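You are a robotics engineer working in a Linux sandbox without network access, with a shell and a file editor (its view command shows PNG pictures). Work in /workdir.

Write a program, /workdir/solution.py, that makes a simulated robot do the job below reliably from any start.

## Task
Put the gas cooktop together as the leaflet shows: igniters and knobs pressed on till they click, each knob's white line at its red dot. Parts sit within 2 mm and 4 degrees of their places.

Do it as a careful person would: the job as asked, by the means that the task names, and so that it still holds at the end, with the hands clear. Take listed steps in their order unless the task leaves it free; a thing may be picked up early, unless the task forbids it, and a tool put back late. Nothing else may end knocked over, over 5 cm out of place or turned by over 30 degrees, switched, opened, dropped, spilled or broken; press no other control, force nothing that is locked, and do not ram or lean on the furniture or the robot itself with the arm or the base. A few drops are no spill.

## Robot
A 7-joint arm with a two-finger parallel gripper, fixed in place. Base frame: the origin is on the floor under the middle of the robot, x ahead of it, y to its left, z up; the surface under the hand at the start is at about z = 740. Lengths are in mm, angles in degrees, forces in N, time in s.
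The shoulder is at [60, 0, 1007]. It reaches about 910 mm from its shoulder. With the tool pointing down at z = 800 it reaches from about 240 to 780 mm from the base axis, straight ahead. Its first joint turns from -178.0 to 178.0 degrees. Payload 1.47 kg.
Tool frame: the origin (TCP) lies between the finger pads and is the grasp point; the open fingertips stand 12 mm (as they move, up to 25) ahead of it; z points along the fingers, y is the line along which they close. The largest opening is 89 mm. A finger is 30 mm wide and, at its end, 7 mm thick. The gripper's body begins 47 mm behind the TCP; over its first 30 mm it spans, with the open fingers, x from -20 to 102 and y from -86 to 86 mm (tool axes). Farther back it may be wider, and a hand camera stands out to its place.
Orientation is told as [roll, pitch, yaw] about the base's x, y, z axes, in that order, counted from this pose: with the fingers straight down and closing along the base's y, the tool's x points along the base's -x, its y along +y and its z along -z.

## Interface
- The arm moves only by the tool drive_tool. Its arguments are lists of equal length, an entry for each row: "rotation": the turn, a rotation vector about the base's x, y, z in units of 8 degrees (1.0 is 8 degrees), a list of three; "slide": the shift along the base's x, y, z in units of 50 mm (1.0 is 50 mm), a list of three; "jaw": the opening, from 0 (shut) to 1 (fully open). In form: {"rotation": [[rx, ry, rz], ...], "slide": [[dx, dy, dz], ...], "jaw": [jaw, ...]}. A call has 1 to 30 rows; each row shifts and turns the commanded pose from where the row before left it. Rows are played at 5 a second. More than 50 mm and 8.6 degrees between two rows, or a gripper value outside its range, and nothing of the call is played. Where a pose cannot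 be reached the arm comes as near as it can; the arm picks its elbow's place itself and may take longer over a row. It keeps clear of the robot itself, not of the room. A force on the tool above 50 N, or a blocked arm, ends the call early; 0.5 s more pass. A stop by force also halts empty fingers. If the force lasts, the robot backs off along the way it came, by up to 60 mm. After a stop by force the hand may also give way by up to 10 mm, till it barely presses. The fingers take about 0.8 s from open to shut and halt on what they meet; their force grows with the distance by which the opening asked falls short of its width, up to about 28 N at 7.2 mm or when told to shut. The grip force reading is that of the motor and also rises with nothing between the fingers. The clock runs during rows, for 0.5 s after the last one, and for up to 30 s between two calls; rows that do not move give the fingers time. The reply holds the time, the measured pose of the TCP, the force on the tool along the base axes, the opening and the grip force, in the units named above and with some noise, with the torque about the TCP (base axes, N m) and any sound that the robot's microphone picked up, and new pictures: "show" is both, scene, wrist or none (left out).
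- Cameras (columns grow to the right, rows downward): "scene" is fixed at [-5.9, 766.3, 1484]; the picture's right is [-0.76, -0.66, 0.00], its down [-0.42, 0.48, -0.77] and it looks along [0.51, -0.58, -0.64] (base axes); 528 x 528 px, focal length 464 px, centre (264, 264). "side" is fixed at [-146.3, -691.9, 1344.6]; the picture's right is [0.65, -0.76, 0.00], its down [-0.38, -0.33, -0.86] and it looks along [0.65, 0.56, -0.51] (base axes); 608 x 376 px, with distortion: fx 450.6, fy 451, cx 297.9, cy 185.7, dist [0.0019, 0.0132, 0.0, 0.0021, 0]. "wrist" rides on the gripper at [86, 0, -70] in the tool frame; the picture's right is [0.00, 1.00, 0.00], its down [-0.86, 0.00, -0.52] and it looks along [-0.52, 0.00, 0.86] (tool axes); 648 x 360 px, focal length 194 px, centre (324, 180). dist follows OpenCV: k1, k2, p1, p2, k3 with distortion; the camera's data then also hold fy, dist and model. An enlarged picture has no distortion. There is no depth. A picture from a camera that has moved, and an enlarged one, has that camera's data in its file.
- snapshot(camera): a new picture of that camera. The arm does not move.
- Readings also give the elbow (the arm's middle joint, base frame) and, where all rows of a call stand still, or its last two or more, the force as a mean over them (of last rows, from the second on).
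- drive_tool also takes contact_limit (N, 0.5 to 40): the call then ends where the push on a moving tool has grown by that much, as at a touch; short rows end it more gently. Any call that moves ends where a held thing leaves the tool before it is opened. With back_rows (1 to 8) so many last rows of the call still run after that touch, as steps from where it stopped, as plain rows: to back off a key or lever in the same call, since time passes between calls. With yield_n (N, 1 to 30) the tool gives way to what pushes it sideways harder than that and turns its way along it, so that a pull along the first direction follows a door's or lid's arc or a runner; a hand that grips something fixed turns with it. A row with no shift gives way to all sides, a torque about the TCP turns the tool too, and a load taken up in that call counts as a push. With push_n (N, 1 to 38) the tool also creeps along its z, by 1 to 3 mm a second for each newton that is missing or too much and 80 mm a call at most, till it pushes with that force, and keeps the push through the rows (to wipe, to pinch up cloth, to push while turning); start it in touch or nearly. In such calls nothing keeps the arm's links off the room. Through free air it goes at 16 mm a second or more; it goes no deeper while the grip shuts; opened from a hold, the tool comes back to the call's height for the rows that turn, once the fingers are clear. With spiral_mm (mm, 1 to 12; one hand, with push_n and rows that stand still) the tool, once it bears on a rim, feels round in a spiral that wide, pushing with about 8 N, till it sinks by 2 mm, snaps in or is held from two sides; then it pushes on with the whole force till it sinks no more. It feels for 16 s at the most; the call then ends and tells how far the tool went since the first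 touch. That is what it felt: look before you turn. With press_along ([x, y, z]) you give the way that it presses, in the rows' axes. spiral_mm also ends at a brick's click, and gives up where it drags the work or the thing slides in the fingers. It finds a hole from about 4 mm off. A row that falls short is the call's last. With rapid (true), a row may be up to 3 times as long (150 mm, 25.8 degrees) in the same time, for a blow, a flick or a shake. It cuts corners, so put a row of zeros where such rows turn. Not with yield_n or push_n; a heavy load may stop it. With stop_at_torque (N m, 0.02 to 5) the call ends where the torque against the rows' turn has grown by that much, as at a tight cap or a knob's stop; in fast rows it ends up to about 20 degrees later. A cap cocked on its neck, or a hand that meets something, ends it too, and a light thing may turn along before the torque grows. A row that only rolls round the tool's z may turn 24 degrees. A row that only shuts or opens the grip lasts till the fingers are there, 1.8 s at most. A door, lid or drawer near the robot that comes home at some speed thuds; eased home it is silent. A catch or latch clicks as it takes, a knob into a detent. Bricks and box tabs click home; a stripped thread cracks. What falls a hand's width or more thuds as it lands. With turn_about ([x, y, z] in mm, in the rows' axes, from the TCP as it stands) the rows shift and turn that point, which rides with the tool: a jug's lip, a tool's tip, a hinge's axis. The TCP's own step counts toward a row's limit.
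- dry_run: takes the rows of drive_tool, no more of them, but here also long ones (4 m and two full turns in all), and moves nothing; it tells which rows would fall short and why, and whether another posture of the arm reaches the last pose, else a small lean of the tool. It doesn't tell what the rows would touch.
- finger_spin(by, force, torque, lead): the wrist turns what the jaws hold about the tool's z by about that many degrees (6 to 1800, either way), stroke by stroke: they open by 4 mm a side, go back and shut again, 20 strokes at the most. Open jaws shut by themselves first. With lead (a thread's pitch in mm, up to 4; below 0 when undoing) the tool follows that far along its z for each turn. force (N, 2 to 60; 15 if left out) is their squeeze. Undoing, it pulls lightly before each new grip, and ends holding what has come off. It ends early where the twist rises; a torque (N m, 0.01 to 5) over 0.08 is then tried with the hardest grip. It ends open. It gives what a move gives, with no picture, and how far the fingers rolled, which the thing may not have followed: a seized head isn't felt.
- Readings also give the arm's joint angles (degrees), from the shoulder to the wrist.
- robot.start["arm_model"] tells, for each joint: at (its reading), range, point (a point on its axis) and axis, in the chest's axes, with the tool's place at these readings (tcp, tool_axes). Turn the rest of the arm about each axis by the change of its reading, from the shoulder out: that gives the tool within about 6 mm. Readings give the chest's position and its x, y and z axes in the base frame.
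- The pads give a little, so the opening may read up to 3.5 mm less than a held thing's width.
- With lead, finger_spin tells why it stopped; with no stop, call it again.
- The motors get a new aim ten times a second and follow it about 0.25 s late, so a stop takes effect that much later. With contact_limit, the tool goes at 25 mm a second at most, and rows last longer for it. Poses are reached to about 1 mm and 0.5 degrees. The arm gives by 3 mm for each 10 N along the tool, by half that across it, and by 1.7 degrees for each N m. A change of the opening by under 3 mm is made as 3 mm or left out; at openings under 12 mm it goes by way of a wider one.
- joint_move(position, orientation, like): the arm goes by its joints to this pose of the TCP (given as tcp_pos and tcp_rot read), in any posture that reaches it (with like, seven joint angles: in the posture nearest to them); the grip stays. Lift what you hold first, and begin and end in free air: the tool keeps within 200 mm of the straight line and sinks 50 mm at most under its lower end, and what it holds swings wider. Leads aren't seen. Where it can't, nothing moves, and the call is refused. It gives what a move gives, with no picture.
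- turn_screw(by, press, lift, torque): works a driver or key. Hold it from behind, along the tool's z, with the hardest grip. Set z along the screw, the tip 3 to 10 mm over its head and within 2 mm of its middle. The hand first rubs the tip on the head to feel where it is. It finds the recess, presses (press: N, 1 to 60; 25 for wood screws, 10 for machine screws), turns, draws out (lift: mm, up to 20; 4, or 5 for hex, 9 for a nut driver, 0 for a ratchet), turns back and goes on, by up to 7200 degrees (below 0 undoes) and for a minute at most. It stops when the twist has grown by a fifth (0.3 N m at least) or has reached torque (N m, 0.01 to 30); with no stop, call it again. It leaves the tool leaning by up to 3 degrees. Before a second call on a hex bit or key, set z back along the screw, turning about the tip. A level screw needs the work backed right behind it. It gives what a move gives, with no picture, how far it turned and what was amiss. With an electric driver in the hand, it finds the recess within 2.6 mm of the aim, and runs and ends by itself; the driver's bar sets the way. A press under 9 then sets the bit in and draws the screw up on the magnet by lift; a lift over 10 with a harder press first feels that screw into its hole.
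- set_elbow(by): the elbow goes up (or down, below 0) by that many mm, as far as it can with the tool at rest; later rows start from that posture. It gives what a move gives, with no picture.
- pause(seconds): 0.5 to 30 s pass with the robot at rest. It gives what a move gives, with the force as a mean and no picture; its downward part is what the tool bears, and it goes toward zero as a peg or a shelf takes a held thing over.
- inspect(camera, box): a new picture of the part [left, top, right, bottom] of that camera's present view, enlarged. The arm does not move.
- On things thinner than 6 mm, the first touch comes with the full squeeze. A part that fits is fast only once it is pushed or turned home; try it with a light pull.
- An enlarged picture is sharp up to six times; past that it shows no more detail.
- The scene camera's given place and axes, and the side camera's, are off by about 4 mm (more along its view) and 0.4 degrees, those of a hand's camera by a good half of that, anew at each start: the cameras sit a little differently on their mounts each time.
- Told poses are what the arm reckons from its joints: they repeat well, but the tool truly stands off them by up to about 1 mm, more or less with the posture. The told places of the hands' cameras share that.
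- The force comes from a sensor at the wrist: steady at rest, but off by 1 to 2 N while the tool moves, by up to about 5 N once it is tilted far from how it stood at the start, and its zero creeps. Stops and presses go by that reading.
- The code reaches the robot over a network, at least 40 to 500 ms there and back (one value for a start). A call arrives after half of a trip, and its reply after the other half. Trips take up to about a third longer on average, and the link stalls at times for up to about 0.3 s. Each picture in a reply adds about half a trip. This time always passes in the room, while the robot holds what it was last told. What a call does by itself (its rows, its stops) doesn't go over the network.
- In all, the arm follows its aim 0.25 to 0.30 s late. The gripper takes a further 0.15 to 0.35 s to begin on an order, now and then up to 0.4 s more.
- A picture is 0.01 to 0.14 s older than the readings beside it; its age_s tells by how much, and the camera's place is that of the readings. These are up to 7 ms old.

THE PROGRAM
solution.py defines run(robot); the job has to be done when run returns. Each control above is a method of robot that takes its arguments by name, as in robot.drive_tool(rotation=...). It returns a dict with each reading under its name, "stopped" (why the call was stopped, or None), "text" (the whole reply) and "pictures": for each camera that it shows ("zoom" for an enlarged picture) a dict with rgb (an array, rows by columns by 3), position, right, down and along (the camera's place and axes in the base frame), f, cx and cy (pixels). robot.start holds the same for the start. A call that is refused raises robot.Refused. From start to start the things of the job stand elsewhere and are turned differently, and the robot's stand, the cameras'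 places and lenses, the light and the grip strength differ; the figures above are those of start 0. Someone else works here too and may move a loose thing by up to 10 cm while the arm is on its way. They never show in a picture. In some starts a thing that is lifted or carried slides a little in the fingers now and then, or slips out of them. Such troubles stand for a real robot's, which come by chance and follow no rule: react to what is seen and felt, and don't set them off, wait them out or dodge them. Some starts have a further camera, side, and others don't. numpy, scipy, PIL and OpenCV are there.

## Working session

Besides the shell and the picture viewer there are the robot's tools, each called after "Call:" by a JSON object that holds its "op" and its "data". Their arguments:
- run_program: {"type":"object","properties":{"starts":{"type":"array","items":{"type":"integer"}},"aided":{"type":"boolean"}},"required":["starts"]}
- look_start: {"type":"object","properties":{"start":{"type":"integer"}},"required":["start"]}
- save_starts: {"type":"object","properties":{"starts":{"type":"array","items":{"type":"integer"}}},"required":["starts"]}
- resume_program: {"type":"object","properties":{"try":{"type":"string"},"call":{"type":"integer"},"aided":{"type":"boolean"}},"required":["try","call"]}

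Start 0 reads:
clock: 0.0
tcp_pos: [436.3, -167.4, 1100.5]
tcp_rot: [-0.1, -0.1, 0.0]
contact_force: [0.0, 0.0, 0.0]
wrist_torque: [0.0, 0.0, 0.0]
gripper_width: 88.8
gripper_force: 0.0
joint angles: [-47.0, -13.6, 19.9, 108.4, 4.6, 84.3, 151.9]
elbow: [58.9, 27.9, 1303.0]
chest position: [0.0, 0.0, 1006.8]
chest axes: [[1.0, -0.0004, 0.0], [0.0004, 1.0, 0.0], [0.0, 0.0, 1.0]]
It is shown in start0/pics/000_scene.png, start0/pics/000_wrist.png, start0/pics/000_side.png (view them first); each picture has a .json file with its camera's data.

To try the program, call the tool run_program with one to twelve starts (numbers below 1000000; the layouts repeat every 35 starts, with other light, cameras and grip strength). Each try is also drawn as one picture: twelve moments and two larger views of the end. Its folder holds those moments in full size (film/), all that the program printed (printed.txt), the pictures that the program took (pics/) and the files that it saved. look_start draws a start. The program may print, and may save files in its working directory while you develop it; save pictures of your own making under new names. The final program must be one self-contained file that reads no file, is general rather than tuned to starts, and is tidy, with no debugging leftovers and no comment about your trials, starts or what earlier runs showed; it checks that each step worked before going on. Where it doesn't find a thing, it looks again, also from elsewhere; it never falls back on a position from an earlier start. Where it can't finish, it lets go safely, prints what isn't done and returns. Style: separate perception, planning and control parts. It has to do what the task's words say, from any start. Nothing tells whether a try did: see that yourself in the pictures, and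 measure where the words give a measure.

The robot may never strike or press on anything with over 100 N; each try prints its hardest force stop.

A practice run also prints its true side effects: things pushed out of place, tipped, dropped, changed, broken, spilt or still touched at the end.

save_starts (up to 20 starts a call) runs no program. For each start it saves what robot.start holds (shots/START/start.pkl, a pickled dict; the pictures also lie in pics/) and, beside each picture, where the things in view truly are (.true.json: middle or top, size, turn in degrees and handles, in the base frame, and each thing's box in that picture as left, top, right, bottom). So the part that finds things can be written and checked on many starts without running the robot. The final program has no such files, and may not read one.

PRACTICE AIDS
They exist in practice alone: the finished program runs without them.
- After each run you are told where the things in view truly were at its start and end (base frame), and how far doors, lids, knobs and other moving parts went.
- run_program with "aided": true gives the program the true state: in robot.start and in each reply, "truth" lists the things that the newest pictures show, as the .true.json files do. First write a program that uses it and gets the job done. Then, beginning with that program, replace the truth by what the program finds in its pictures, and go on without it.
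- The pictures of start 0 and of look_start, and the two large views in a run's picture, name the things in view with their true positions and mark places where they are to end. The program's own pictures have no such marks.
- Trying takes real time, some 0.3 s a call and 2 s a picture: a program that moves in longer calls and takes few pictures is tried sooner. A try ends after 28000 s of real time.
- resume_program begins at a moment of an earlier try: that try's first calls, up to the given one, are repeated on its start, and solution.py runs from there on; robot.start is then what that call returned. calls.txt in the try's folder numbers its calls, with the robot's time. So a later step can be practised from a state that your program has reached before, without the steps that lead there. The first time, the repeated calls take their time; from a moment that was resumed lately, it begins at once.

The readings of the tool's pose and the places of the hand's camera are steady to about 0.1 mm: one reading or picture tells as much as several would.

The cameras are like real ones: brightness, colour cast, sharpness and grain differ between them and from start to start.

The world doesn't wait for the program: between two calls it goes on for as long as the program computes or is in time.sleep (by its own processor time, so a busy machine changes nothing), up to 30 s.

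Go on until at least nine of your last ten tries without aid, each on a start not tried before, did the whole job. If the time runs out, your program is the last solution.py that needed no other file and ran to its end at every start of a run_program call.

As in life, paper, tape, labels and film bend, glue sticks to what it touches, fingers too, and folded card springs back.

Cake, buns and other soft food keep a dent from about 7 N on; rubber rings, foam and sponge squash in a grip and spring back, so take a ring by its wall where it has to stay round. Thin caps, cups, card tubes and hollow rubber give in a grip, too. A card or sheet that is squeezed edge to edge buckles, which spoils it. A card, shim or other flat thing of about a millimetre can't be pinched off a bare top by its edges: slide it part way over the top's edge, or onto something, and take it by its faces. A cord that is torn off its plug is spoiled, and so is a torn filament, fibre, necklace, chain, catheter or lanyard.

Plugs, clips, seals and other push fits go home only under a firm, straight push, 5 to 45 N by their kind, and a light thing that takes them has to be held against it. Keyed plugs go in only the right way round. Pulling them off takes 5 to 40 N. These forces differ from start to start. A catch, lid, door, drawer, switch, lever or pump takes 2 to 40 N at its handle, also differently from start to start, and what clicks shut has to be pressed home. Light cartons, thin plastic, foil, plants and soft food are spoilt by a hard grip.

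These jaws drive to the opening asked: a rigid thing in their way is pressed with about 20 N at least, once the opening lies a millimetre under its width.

```bash
cd /workdir; ls -laR . | head -50; cat start0/pics/*.json
```

```text
.:
total 16
drwxr-xr-x  4 agent agent 4096 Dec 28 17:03 .
drwxr-xr-x 22 root  root  4096 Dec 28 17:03 ..
drwxr-xr-x  2 agent agent 4096 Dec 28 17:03 pics
drwxr-xr-x  3 agent agent 4096 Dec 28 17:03 start0

./pics:
total 8
drwxr-xr-x 2 agent agent 4096 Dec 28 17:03 .
drwxr-xr-x 4 agent agent 4096 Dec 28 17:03 ..

./start0:
total 12
drwxr-xr-x 3 agent agent 4096 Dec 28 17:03 .
drwxr-xr-x 4 agent agent 4096 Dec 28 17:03 ..
drwxr-xr-x 2 agent agent 4096 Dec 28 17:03 pics

./start0/pics:
total 1292
drwxr-xr-x 2 agent agent   4096 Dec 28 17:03 .
drwxr-xr-x 3 agent agent   4096 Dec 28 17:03 ..
-rw-r--r-- 1 agent agent    195 Jan  1  1970 000_scene.json
-rw-r--r-- 1 agent agent 501231 Jan  1  1970 000_scene.png
-rw-r--r-- 1 agent agent    269 Jan  1  1970 000_side.json
-rw-r--r-- 1 agent agent 397082 Jan  1  1970 000_side.png
-rw-r--r-- 1 agent agent    195 Jan  1  1970 000_wrist.json
-rw-r--r-- 1 agent agent 400762 Jan  1  1970 000_wrist.png
{"position": [-5.9, 766.3, 1484.0], "right": [-0.7554, -0.6553, 0.0], "down": [-0.417, 0.4807, -0.7714], "along": [0.5055, -0.5827, -0.6363], "f": 464.1, "cx": 264.0, "cy": 264.0, "age_s": 0.087}{"position": [-146.3, -691.9, 1344.6], "right": [0.6533, -0.7571, 0.0], "down": [-0.3825, -0.33, -0.863], "along": [0.6534, 0.5638, -0.5052], "f": 450.6, "cx": 297.9, "cy": 185.7, "fy": 451.0, "dist": [0.0019, 0.0132, 0.0, 0.0021, 0], "model": "radial", "age_s": 0.122}{"position": [349.3, -168.0, 1170.3], "right": [0.0001, 1.0, -0.0036], "down": [0.8547, 0.0018, 0.5191], "along": [0.5191, -0.0031, -0.8547], "f": 193.7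, "cx": 324.0, "cy": 180.0, "age_s": 0.047}
```

View /workdir/start0/pics/000_scene.png

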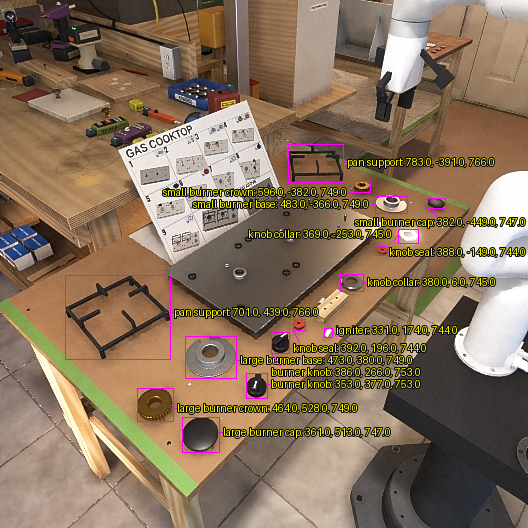

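View /workdir/start0/pics/000_wrist.png

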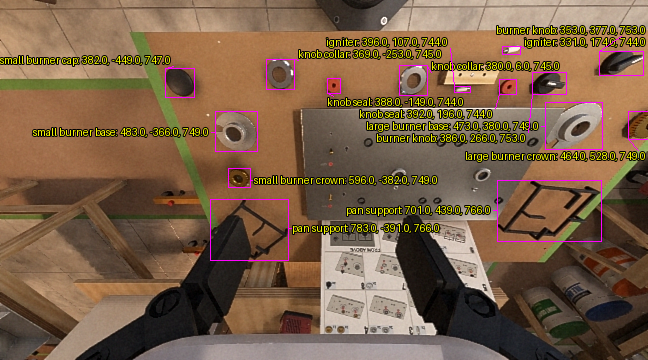

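View /workdir/start0/pics/000_side.png

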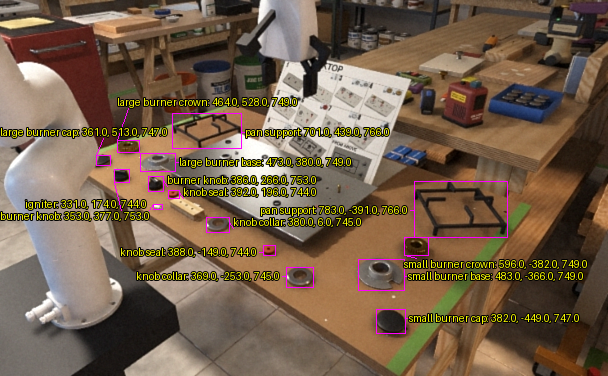

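Call:
{"op": "save_starts", "data": {"starts": [0,1,2,3,4,5,6,7,8,9,10,11,12,13,14,15,16,17,18,19]}}

```text
shots/0: start.pkl, pics/000_scene.true.json, pics/000_wrist.true.json, pics/000_side.true.json
shots/1: start.pkl, pics/000_scene.true.json, pics/000_wrist.true.json, pics/000_side.true.json
shots/2: start.pkl, pics/000_scene.true.json, pics/000_wrist.true.json, pics/000_side.true.json
shots/3: start.pkl, pics/000_scene.true.json, pics/000_wrist.true.json, pics/000_side.true.json
shots/4: start.pkl, pics/000_scene.true.json, pics/000_wrist.true.json, pics/000_side.true.json
shots/5: start.pkl, pics/000_scene.true.json, pics/000_wrist.true.json, pics/000_side.true.json
shots/6: start.pkl, pics/000_scene.true.json, pics/000_wrist.true.json, pics/000_side.true.json
shots/7: start.pkl, pics/000_scene.true.json, pics/000_wrist.true.json, pics/000_side.true.json
shots/8: start.pkl, pics/000_scene.true.json, pics/000_wrist.true.json, pics/000_side.true.json
shots/9: start.pkl, pics/000_scene.true.json, pics/000_wrist.true.json, pics/000_side.true.json
shots/10: start.pkl, pics/000_scene.true.json, pics/000_wrist.true.json, pics/000_side.true.json
shots/11: start.pkl, pics/000_scene.true.json, pics/000_wrist.true.json, pics/000_side.true.json
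shots/12: start.pkl, pics/000_scene.true.json, pics/000_wrist.true.json, pics/000_side.true.json
shots/13: start.pkl, pics/000_scene.true.json, pics/000_wrist.true.json, pics/000_side.true.json
shots/14: start.pkl, pics/000_scene.true.json, pics/000_wrist.true.json, pics/000_side.true.json
shots/15: start.pkl, pics/000_scene.true.json, pics/000_wrist.true.json, pics/000_side.true.json
shots/16: start.pkl, pics/000_scene.true.json, pics/000_wrist.true.json, pics/000_side.true.json
shots/17: start.pkl, pics/000_scene.true.json, pics/000_wrist.true.json, pics/000_side.true.json
shots/18: start.pkl, pics/000_scene.true.json, pics/000_wrist.true.json, pics/000_side.true.json
shots/19: start.pkl, pics/000_scene.true.json, pics/000_wrist.true.json, pics/000_side.true.json
```

```bash
cd /workdir; nproc; free -g; python3 -c "
import sys, numpy, scipy, cv2, PIL; print(sys.version, numpy.__version__, scipy.__version__, cv2.__version__, PIL.__version__)"; pip list 2>/dev/null
```

```text
2
               total        used        free      shared  buff/cache   available
Mem:               3           0           3           0           0           3
Swap:              0           0           0
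3.13.15 (main, Aug  5 2026, 12:25:43) [GCC 15.3.0] 2.3.5 1.16.1 4.12.0 12.3.0
```

Call:
{"op": "save_starts", "data": {"starts": [20,21,22,23,24,25,26,27,28,29,30,31,32,33,34]}}

```text
shots/20: start.pkl, pics/000_scene.true.json, pics/000_wrist.true.json, pics/000_side.true.json
shots/21: start.pkl, pics/000_scene.true.json, pics/000_wrist.true.json, pics/000_side.true.json
shots/22: start.pkl, pics/000_scene.true.json, pics/000_wrist.true.json, pics/000_side.true.json
shots/23: start.pkl, pics/000_scene.true.json, pics/000_wrist.true.json, pics/000_side.true.json
shots/24: start.pkl, pics/000_scene.true.json, pics/000_wrist.true.json, pics/000_side.true.json
shots/25: start.pkl, pics/000_scene.true.json, pics/000_wrist.true.json, pics/000_side.true.json
shots/26: start.pkl, pics/000_scene.true.json, pics/000_wrist.true.json, pics/000_side.true.json
shots/27: start.pkl, pics/000_scene.true.json, pics/000_wrist.true.json, pics/000_side.true.json
shots/28: start.pkl, pics/000_scene.true.json, pics/000_wrist.true.json, pics/000_side.true.json
shots/29: start.pkl, pics/000_scene.true.json, pics/000_wrist.true.json, pics/000_side.true.json
shots/30: start.pkl, pics/000_scene.true.json, pics/000_wrist.true.json, pics/000_side.true.json
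shots/31: start.pkl, pics/000_scene.true.json, pics/000_wrist.true.json, pics/000_side.true.json
shots/32: start.pkl, pics/000_scene.true.json, pics/000_wrist.true.json, pics/000_side.true.json
shots/33: start.pkl, pics/000_scene.true.json, pics/000_wrist.true.json, pics/000_side.true.json
shots/34: start.pkl, pics/000_scene.true.json, pics/000_wrist.true.json, pics/000_side.true.json
```

```bash
cd /workdir; cat > solution.py <<'EOF'
import numpy as np
from PIL import Image
def run(robot):
    r = robot.inspect(camera="scene", box=[110,95,280,265])
    print(r['text']); print({k:(v if k!='rgb' else v.shape) for k,v in r['pictures']['zoom'].items()})
    r = robot.inspect(camera="side", box=[270,45,410,185])
    r = robot.inspect(camera="scene", box=[160,180,370,340])
    r = robot.inspect(camera="scene", box=[270,270,370,350])
    r = robot.inspect(camera="wrist", box=[300,100,520,225])
    print(r['text']); print({k:(v if k!='rgb' else v.shape) for k,v in r['pictures']['zoom'].items()})
    r = robot.inspect(camera="wrist", box=[320,215,500,340])
    print([a for a in dir(robot)])
    print(robot.start.get('truth'))
EOF
python3 -c "
from PIL import Image
import numpy as np
for part,(a,b) in enumerate([(0,12),(12,24),(24,35)]):
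    W=Image.new('RGB',(4*528,3*528))
    for i in range(a,b):
        W.paste(Image.open(f'shots/{i}/pics/000_scene.png'),(((i-a)%4)*528,((i-a)//4)*528))
    W.save(f'pics/scenes{part}.png')
"
```

```text
(no output)
```

Call:
{"op": "run_program", "data": {"starts": [0], "aided": true}}

```text
start 0: the program ran to its end; ended at 3 s after 6 calls; force stops 0; side effects: none; picture: runs/003_start0/film.png
truly, at the start (base frame, mm): large burner base middle [473.0, 380.0, 749.0], turned -119.0 degrees; large burner crown middle [464.0, 528.0, 749.0], turned -164.0 degrees; large burner cap middle [361.0, 513.0, 747.0], turned -141.0 degrees; pan support middle [701.0, 439.0, 766.0], turned -6.0 degrees; knob seal middle [388.0, -149.0, 744.0], turned 103.0 degrees; knob collar middle [380.0, 6.0, 745.0], turned 168.0 degrees; small burner base middle [483.0, -366.0, 749.0], turned 165.0 degrees; small burner crown middle [596.0, -382.0, 749.0], turned -91.0 degrees; small burner cap middle [382.0, -449.0, 747.0], turned 179.0 degrees; pan support middle [783.0, -391.0, 766.0], turned -47.0 degrees; knob seal middle [392.0, 196.0, 744.0], turned -81.0 degrees; knob collar middle [369.0, -253.0, 745.0], turned 128.0 degrees; igniter middle [331.0, 174.0, 744.0], turned -79.0 degrees; burner knob middle [353.0, 377.0, 753.0], turned 28.0 degrees; igniter middle [396.0, 107.0, 744.0], turned 97.0 degrees; burner knob middle [386.0, 266.0, 753.0], turned 172.0 degrees
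truly, at the end (base frame, mm): large burner base middle [473.0, 380.0, 749.0], turned -119.0 degrees; large burner crown middle [464.0, 528.0, 749.0], turned -164.0 degrees; large burner cap middle [361.0, 513.0, 747.0], turned -141.0 degrees; pan support middle [701.0, 439.0, 766.0], turned -6.0 degrees; knob seal middle [388.0, -149.0, 744.0], turned 103.0 degrees; knob collar middle [380.0, 6.0, 745.0], turned 168.0 degrees; small burner base middle [483.0, -366.0, 749.0], turned 165.0 degrees; small burner crown middle [596.0, -382.0, 749.0], turned -91.0 degrees; small burner cap middle [382.0, -449.0, 747.0], turned 179.0 degrees; pan support middle [783.0, -391.0, 766.0], turned -47.0 degrees; knob seal middle [392.0, 196.0, 744.0], turned -81.0 degrees; knob collar middle [369.0, -253.0, 745.0], turned 128.0 degrees; igniter middle [331.0, 174.0, 744.0], turned -79.0 degrees; burner knob middle [353.0, 377.0, 753.0], turned 28.0 degrees; igniter middle [396.0, 107.0, 744.0], turned 97.0 degrees; burner knob middle [386.0, 266.0, 753.0], turned 172.0 degrees
 '__lt__', '__module__', '__ne__', '__new__', '__reduce__', '__reduce_ex__', '__repr__', '__setattr__', '__sizeof__', '__static_attributes__', '__str__', '__subclasshook__', '__weakref__', '_answer', '_n', 'start']
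[{'name': 'large burner base', 'centre': [473.0, 380.0, 749.0], 'size': [100.0, 100.0, 18.0], 'yaw': -119.0, 'tilt': 0, 'foot_top_z': [740.0, 758.0]}, {'name': 'large burner crown', 'centre': [464.0, 528.0, 749.0], 'size': [60.0, 60.0, 17.0], 'yaw': -164.0, 'tilt': 0, 'foot_top_z': [740.0, 757.0]}, {'name': 'large burner cap', 'centre': [361.0, 513.0, 747.0], 'size': [62.0, 62.0, 14.0], 'yaw': -141.0, 'tilt': 0, 'foot_top_z': [740.0, 754.0]}, {'name': 'pan support', 'centre': [701.0, 439.0, 766.0], 'size': [163.0, 163.0, 52.0], 'yaw': -6.0, 'tilt': 0, 'foot_top_z': [740.0, 792.0]}, {'name': 'knob seal', 'centre': [388.0, -149.0, 744.0], 'size': [24.0, 24.0, 9.0], 'yaw': 103.0, 'tilt': 0, 'foot_top_z': [740.0, 749.0]}, {'name': 'knob collar', 'centre': [380.0, 6.0, 745.0], 'size': [50.0, 50.0, 9.0], 'yaw': 168.0, 'tilt': 0, 'foot_top_z': [740.0, 749.0]}, {'name': 'small burner base', 'centre': [483.0, -366.0, 749.0], 'size': [88.0, 88.0, 18.0], 'yaw': 165.0, 'tilt': 0, 'foot_top_z': [740.0, 758.0]}, {'name': 'small burner crown', 'centre': [596.0, -382.0, 749.0], 'size': [48.0, 48.0, 17.0], 'yaw': -91.0, 'tilt': 0, 'foot_top_z': [740.0, 757.0]}, {'name': 'small burner cap', 'centre': [382.0, -449.0, 747.0], 'size': [50.0, 50.0, 14.0], 'yaw': 179.0, 'tilt': 0, 'foot_top_z': [740.0, 754.0]}, {'name': 'pan support', 'centre': [783.0, -391.0, 766.0], 'size': [163.0, 163.0, 52.0], 'yaw': -47.0, 'tilt': 0, 'foot_top_z': [740.0, 792.0]}, {'name': 'knob seal', 'centre': [392.0, 196.0, 744.0], 'size': [24.0, 24.0, 9.0], 'yaw': -81.0, 'tilt': 0, 'foot_top_z': [740.0, 749.0]}, {'name': 'knob collar', 'centre': [369.0, -253.0, 745.0], 'size': [50.0, 50.0, 9.0], 'yaw': 128.0, 'tilt': 0, 'foot_top_z': [740.0, 749.0]}, {'name': 'igniter', 'centre': [331.0, 174.0, 744.0], 'size': [9.0, 9.0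, 29.0], 'yaw': -79.0, 'tilt': 90, 'foot_top_z': [740.0, 749.0]}, {'name': 'burner knob', 'centre': [353.0, 377.0, 753.0], 'size': [38.0, 38.0, 27.0], 'yaw': 28.0, 'tilt': 0, 'foot_top_z': [740.0, 767.0]}, {'name': 'igniter', 'centre': [396.0, 107.0, 744.0], 'size': [9.0, 9.0, 29.0], 'yaw': 97.0, 'tilt': 90, 'foot_top_z': [740.0, 749.0]}, {'name': 'burner knob', 'centre': [386.0, 266.0, 753.0], 'size': [38.0, 38.0, 27.0], 'yaw': 172.0, 'tilt': 0, 'foot_top_z': [740.0, 767.0]}]
```

View /workdir/pics/scenes0.png

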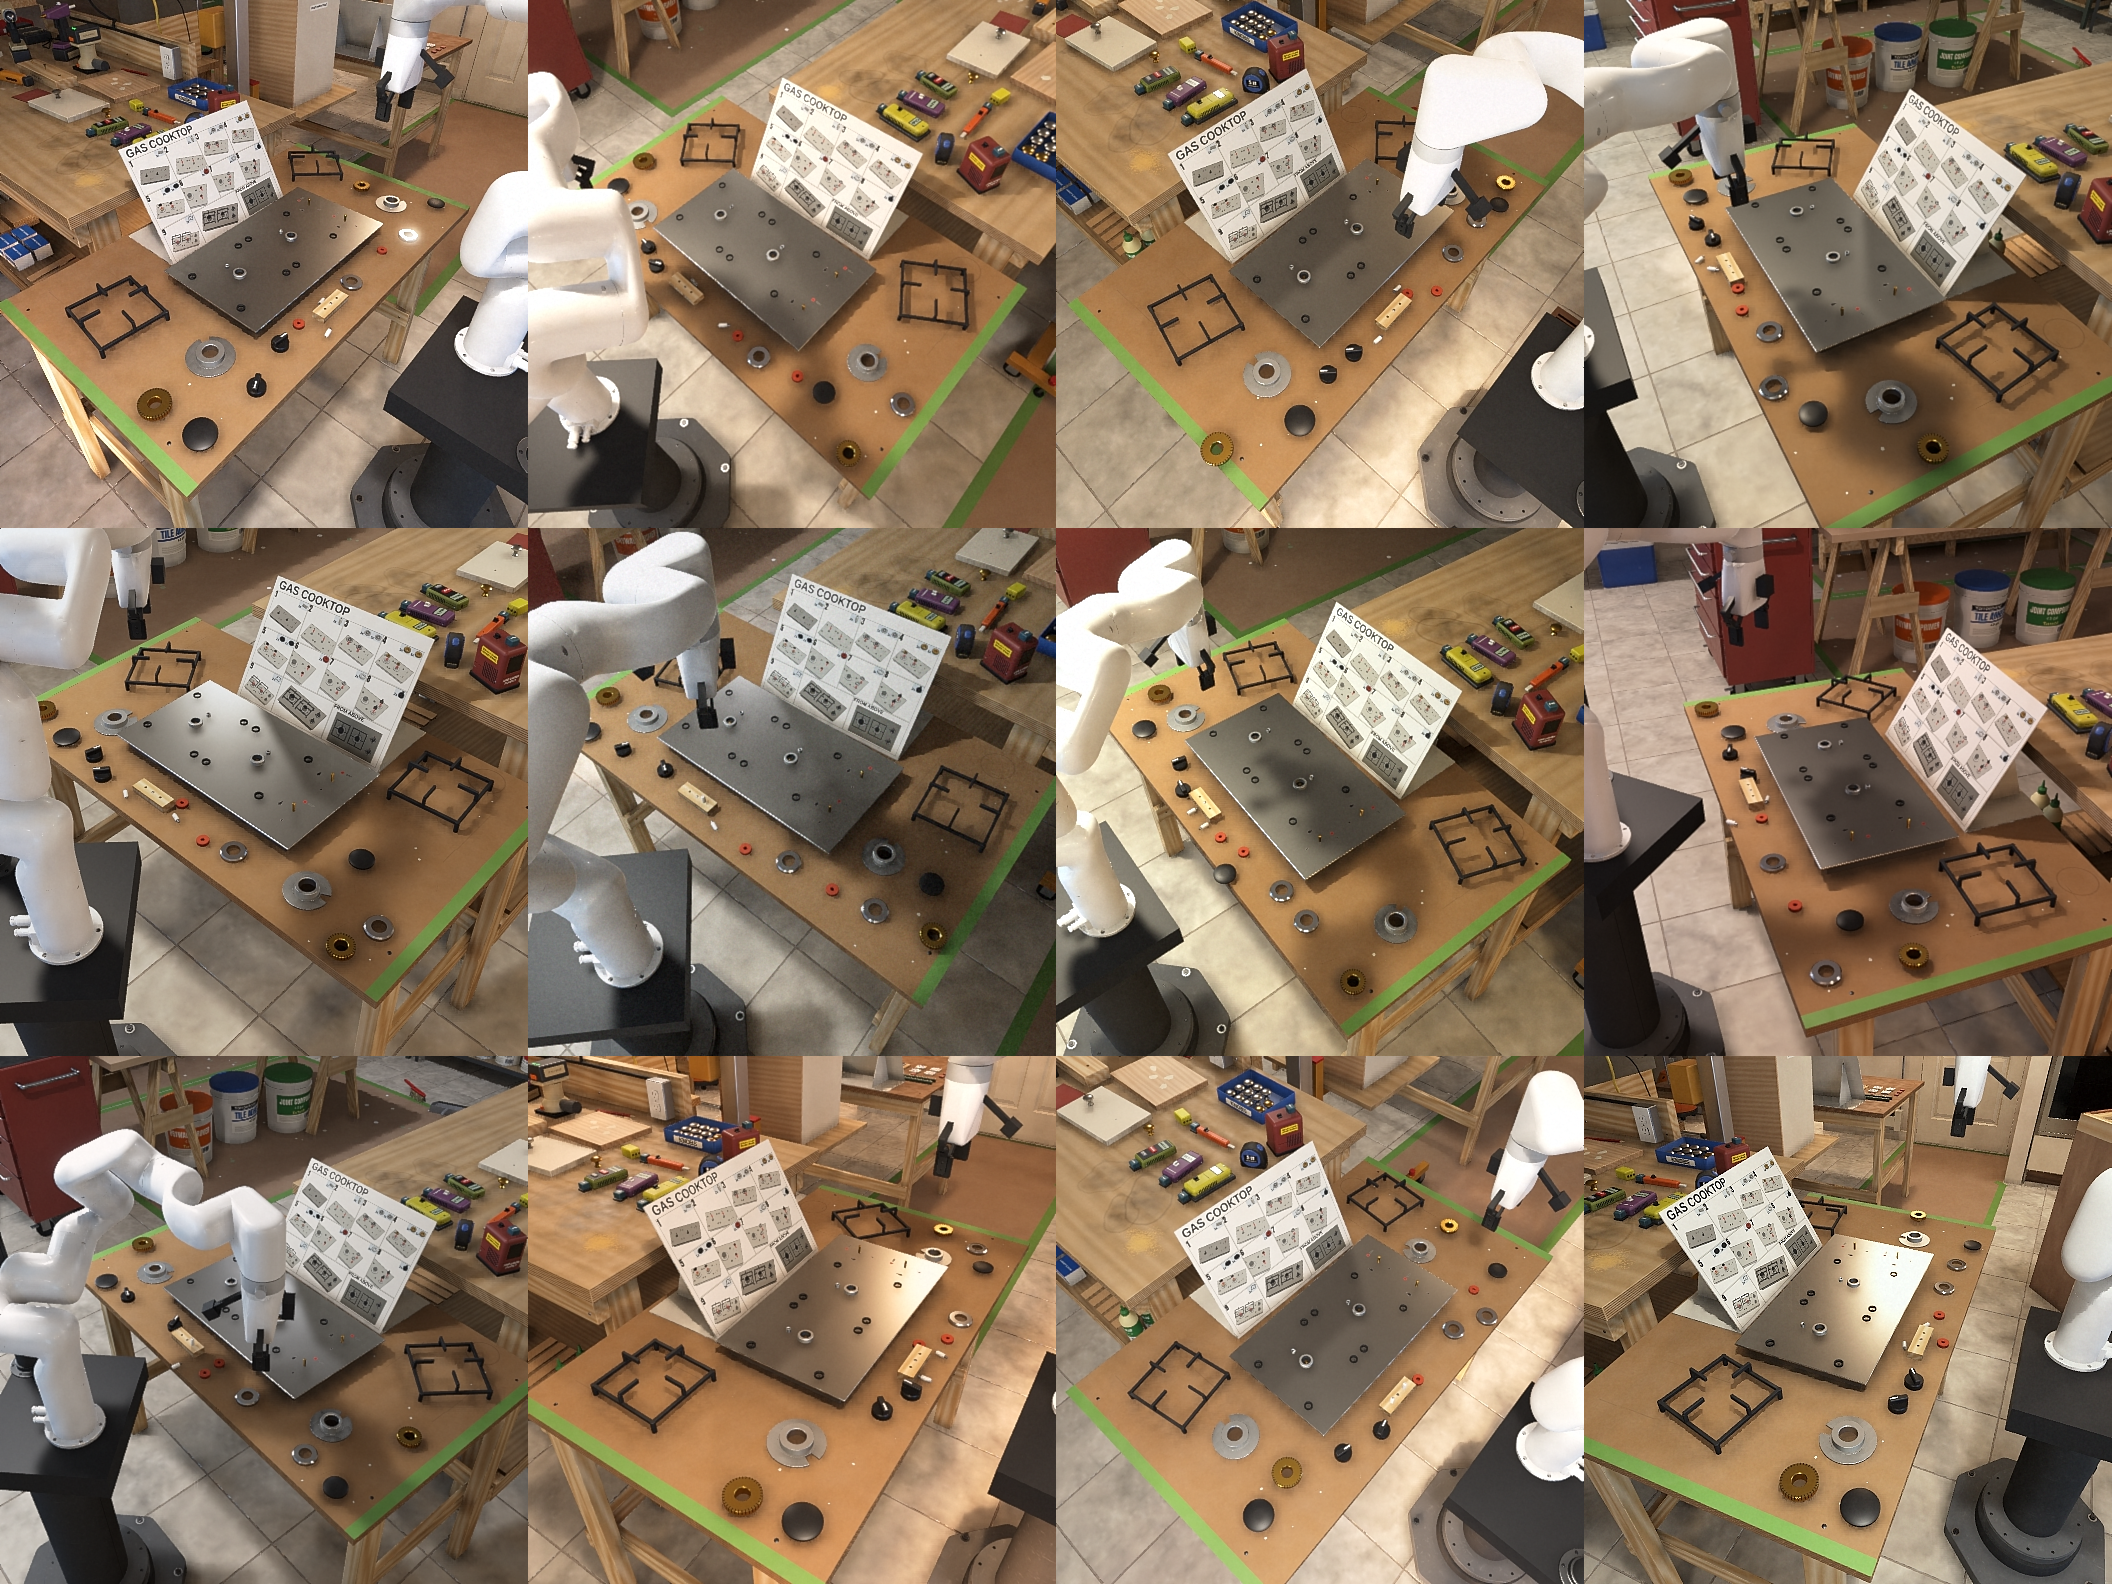

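```bash
cd /workdir; ls -R runs/003_start0; cat runs/003_start0/printed.txt | cut -c1-900; cat runs/003_start0/calls.txt
```

```text
runs/003_start0:
calls.txt
film
film.png
pics
printed.txt
solution.py

runs/003_start0/film:
00_0s.png
01_0s.png
02_0s.png
03_0s.png
04_0s.png
05_0s.png
06_3s.png
07_3s.png
08_3s.png
09_3s.png
10_3s.png
11_3s.png

runs/003_start0/pics:
000_scene.json
000_scene.png
000_side.json
000_side.png
000_wrist.json
000_wrist.png
001_zoom.json
001_zoom.png
002_zoom.json
002_zoom.png
003_zoom.json
003_zoom.png
004_zoom.json
004_zoom.png
005_zoom.json
005_zoom.png
006_zoom.json
006_zoom.png
3.11 times; it has an f, cx and cy of its own
{'position': array([  -5.9,  766.3, 1484. ]), 'right': array([-0.7554, -0.6553,  0.    ]), 'down': array([-0.417 ,  0.4807, -0.7714]), 'along': array([ 0.5055, -0.5827, -0.6363]), 'f': 1441.3, 'cx': 478.3, 'cy': 524.9, 'age_s': 0.117, 'rgb': (528, 528, 3)}
2.88 times; it has an f, cx and cy of its own
{'position': array([ 349.4, -167.9, 1170.3]), 'right': array([-3.0e-04,  1.0e+00, -3.6e-03]), 'down': array([0.8547, 0.0022, 0.5192]), 'along': array([ 0.5192, -0.0029, -0.8547]), 'f': 557.7, 'cx': 76.3, 'cy': 230.4, 'age_s': 0.023, 'rgb': (360, 648, 3)}
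['Refused', '__class__', '__delattr__', '__dict__', '__dir__', '__doc__', '__eq__', '__firstlineno__', '__format__', '__ge__', '__getattr__', '__getattribute__', '__getstate__', '__gt__', '__hash__', '__init__', '__init_subclass__', '__le__', '__lt__', '__module__', '__ne__', '__new__', '__reduce__', '__reduce_ex__', '__repr__', '__setattr__', '__sizeof__', '__static_attributes__', '__str__', '__subclasshook__', '__weakref__', '_answer', '_n', 'start']
[{'name': 'large burner base', 'centre': [473.0, 380.0, 749.0], 'size': [100.0, 100.0, 18.0], 'yaw': -119.0, 'tilt': 0, 'foot_top_z': [740.0, 758.0]}, {'name': 'large burner crown', 'centre': [464.0, 528.0, 749.0], 'size': [60.0, 60.0, 17.0], 'yaw': -164.0, 'tilt': 0, 'foot_top_z': [740.0, 757.0]}, {'name': 'large burner cap', 'centre': [361.0, 513.0, 747.0], 'size': [62.0, 62.0, 14.0], 'yaw': -141.0, 'tilt': 0, 'foot_top_z': [740.0, 754.0]}, {'name': 'pan support', 'centre': [701.0, 439.0, 766.0], 'size': [163.0, 163.0, 52.0], 'yaw': -6.0, 'tilt': 0, 'foot_top_z': [740.0, 792.0]}, {'name': 'knob seal', 'centre': [388.0, -149.0, 744.0], 'size': [24.0, 24.0, 9.0], 'yaw': 103.0, 'tilt': 0, 'foot_top_z': [740.0, 749.0]}, {'name': 'knob collar', 'centre': [380.0, 6.0, 745.0], 'size': [50.0, 50.0, 9.0], 'yaw': 168.0, 'tilt': 0, 'foot_top_z': [740.0, 749.0]}, {'name': 'small burner base', 'cen
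1 0.2 s inspect
2 0.7 s inspect
3 1.2 s inspect
4 1.7 s inspect
5 2.2 s inspect
6 2.8 s inspect
```

View /workdir/runs/003_start0/film.png

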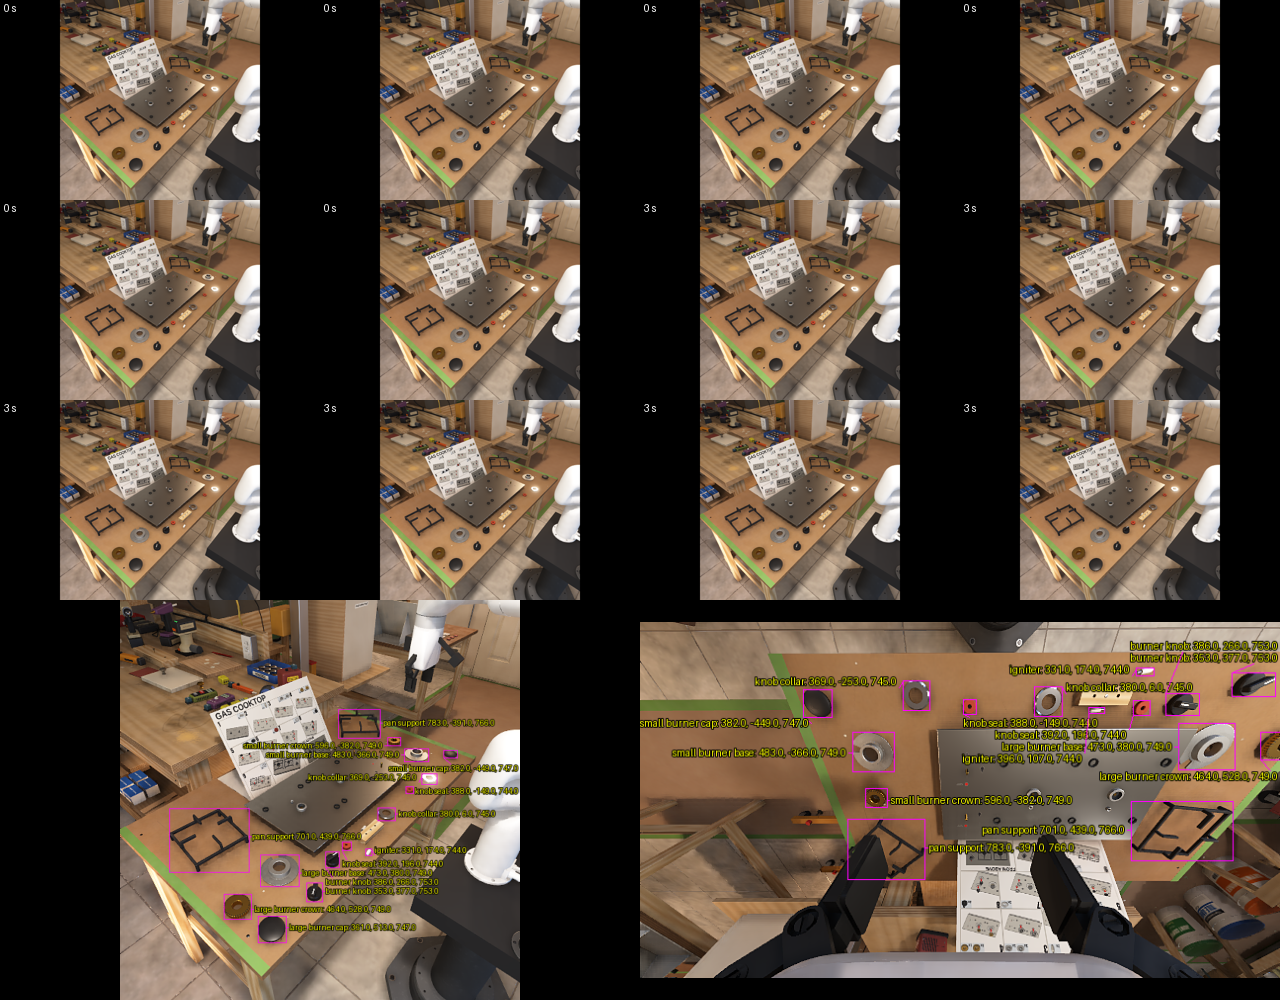

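```bash
cd /workdir; python3 -c "
from PIL import Image
W=Image.new('RGB',(2000,1500))
d='runs/003_start0/pics/'
W.paste(Image.open(d+'001_zoom.png').resize((1000,1000),Image.LANCZOS),(0,0))
W.paste(Image.open(d+'004_zoom.png').resize((1000,1000),Image.LANCZOS),(1000,0))
W.paste(Image.open(d+'005_zoom.png'),(0,1000))
W.paste(Image.open(d+'006_zoom.png'),(650,1000))
W.paste(Image.open(d+'002_zoom.png'),(1300,1000))
W.save('pics/a.png')
"
```

```text
(no output)
```

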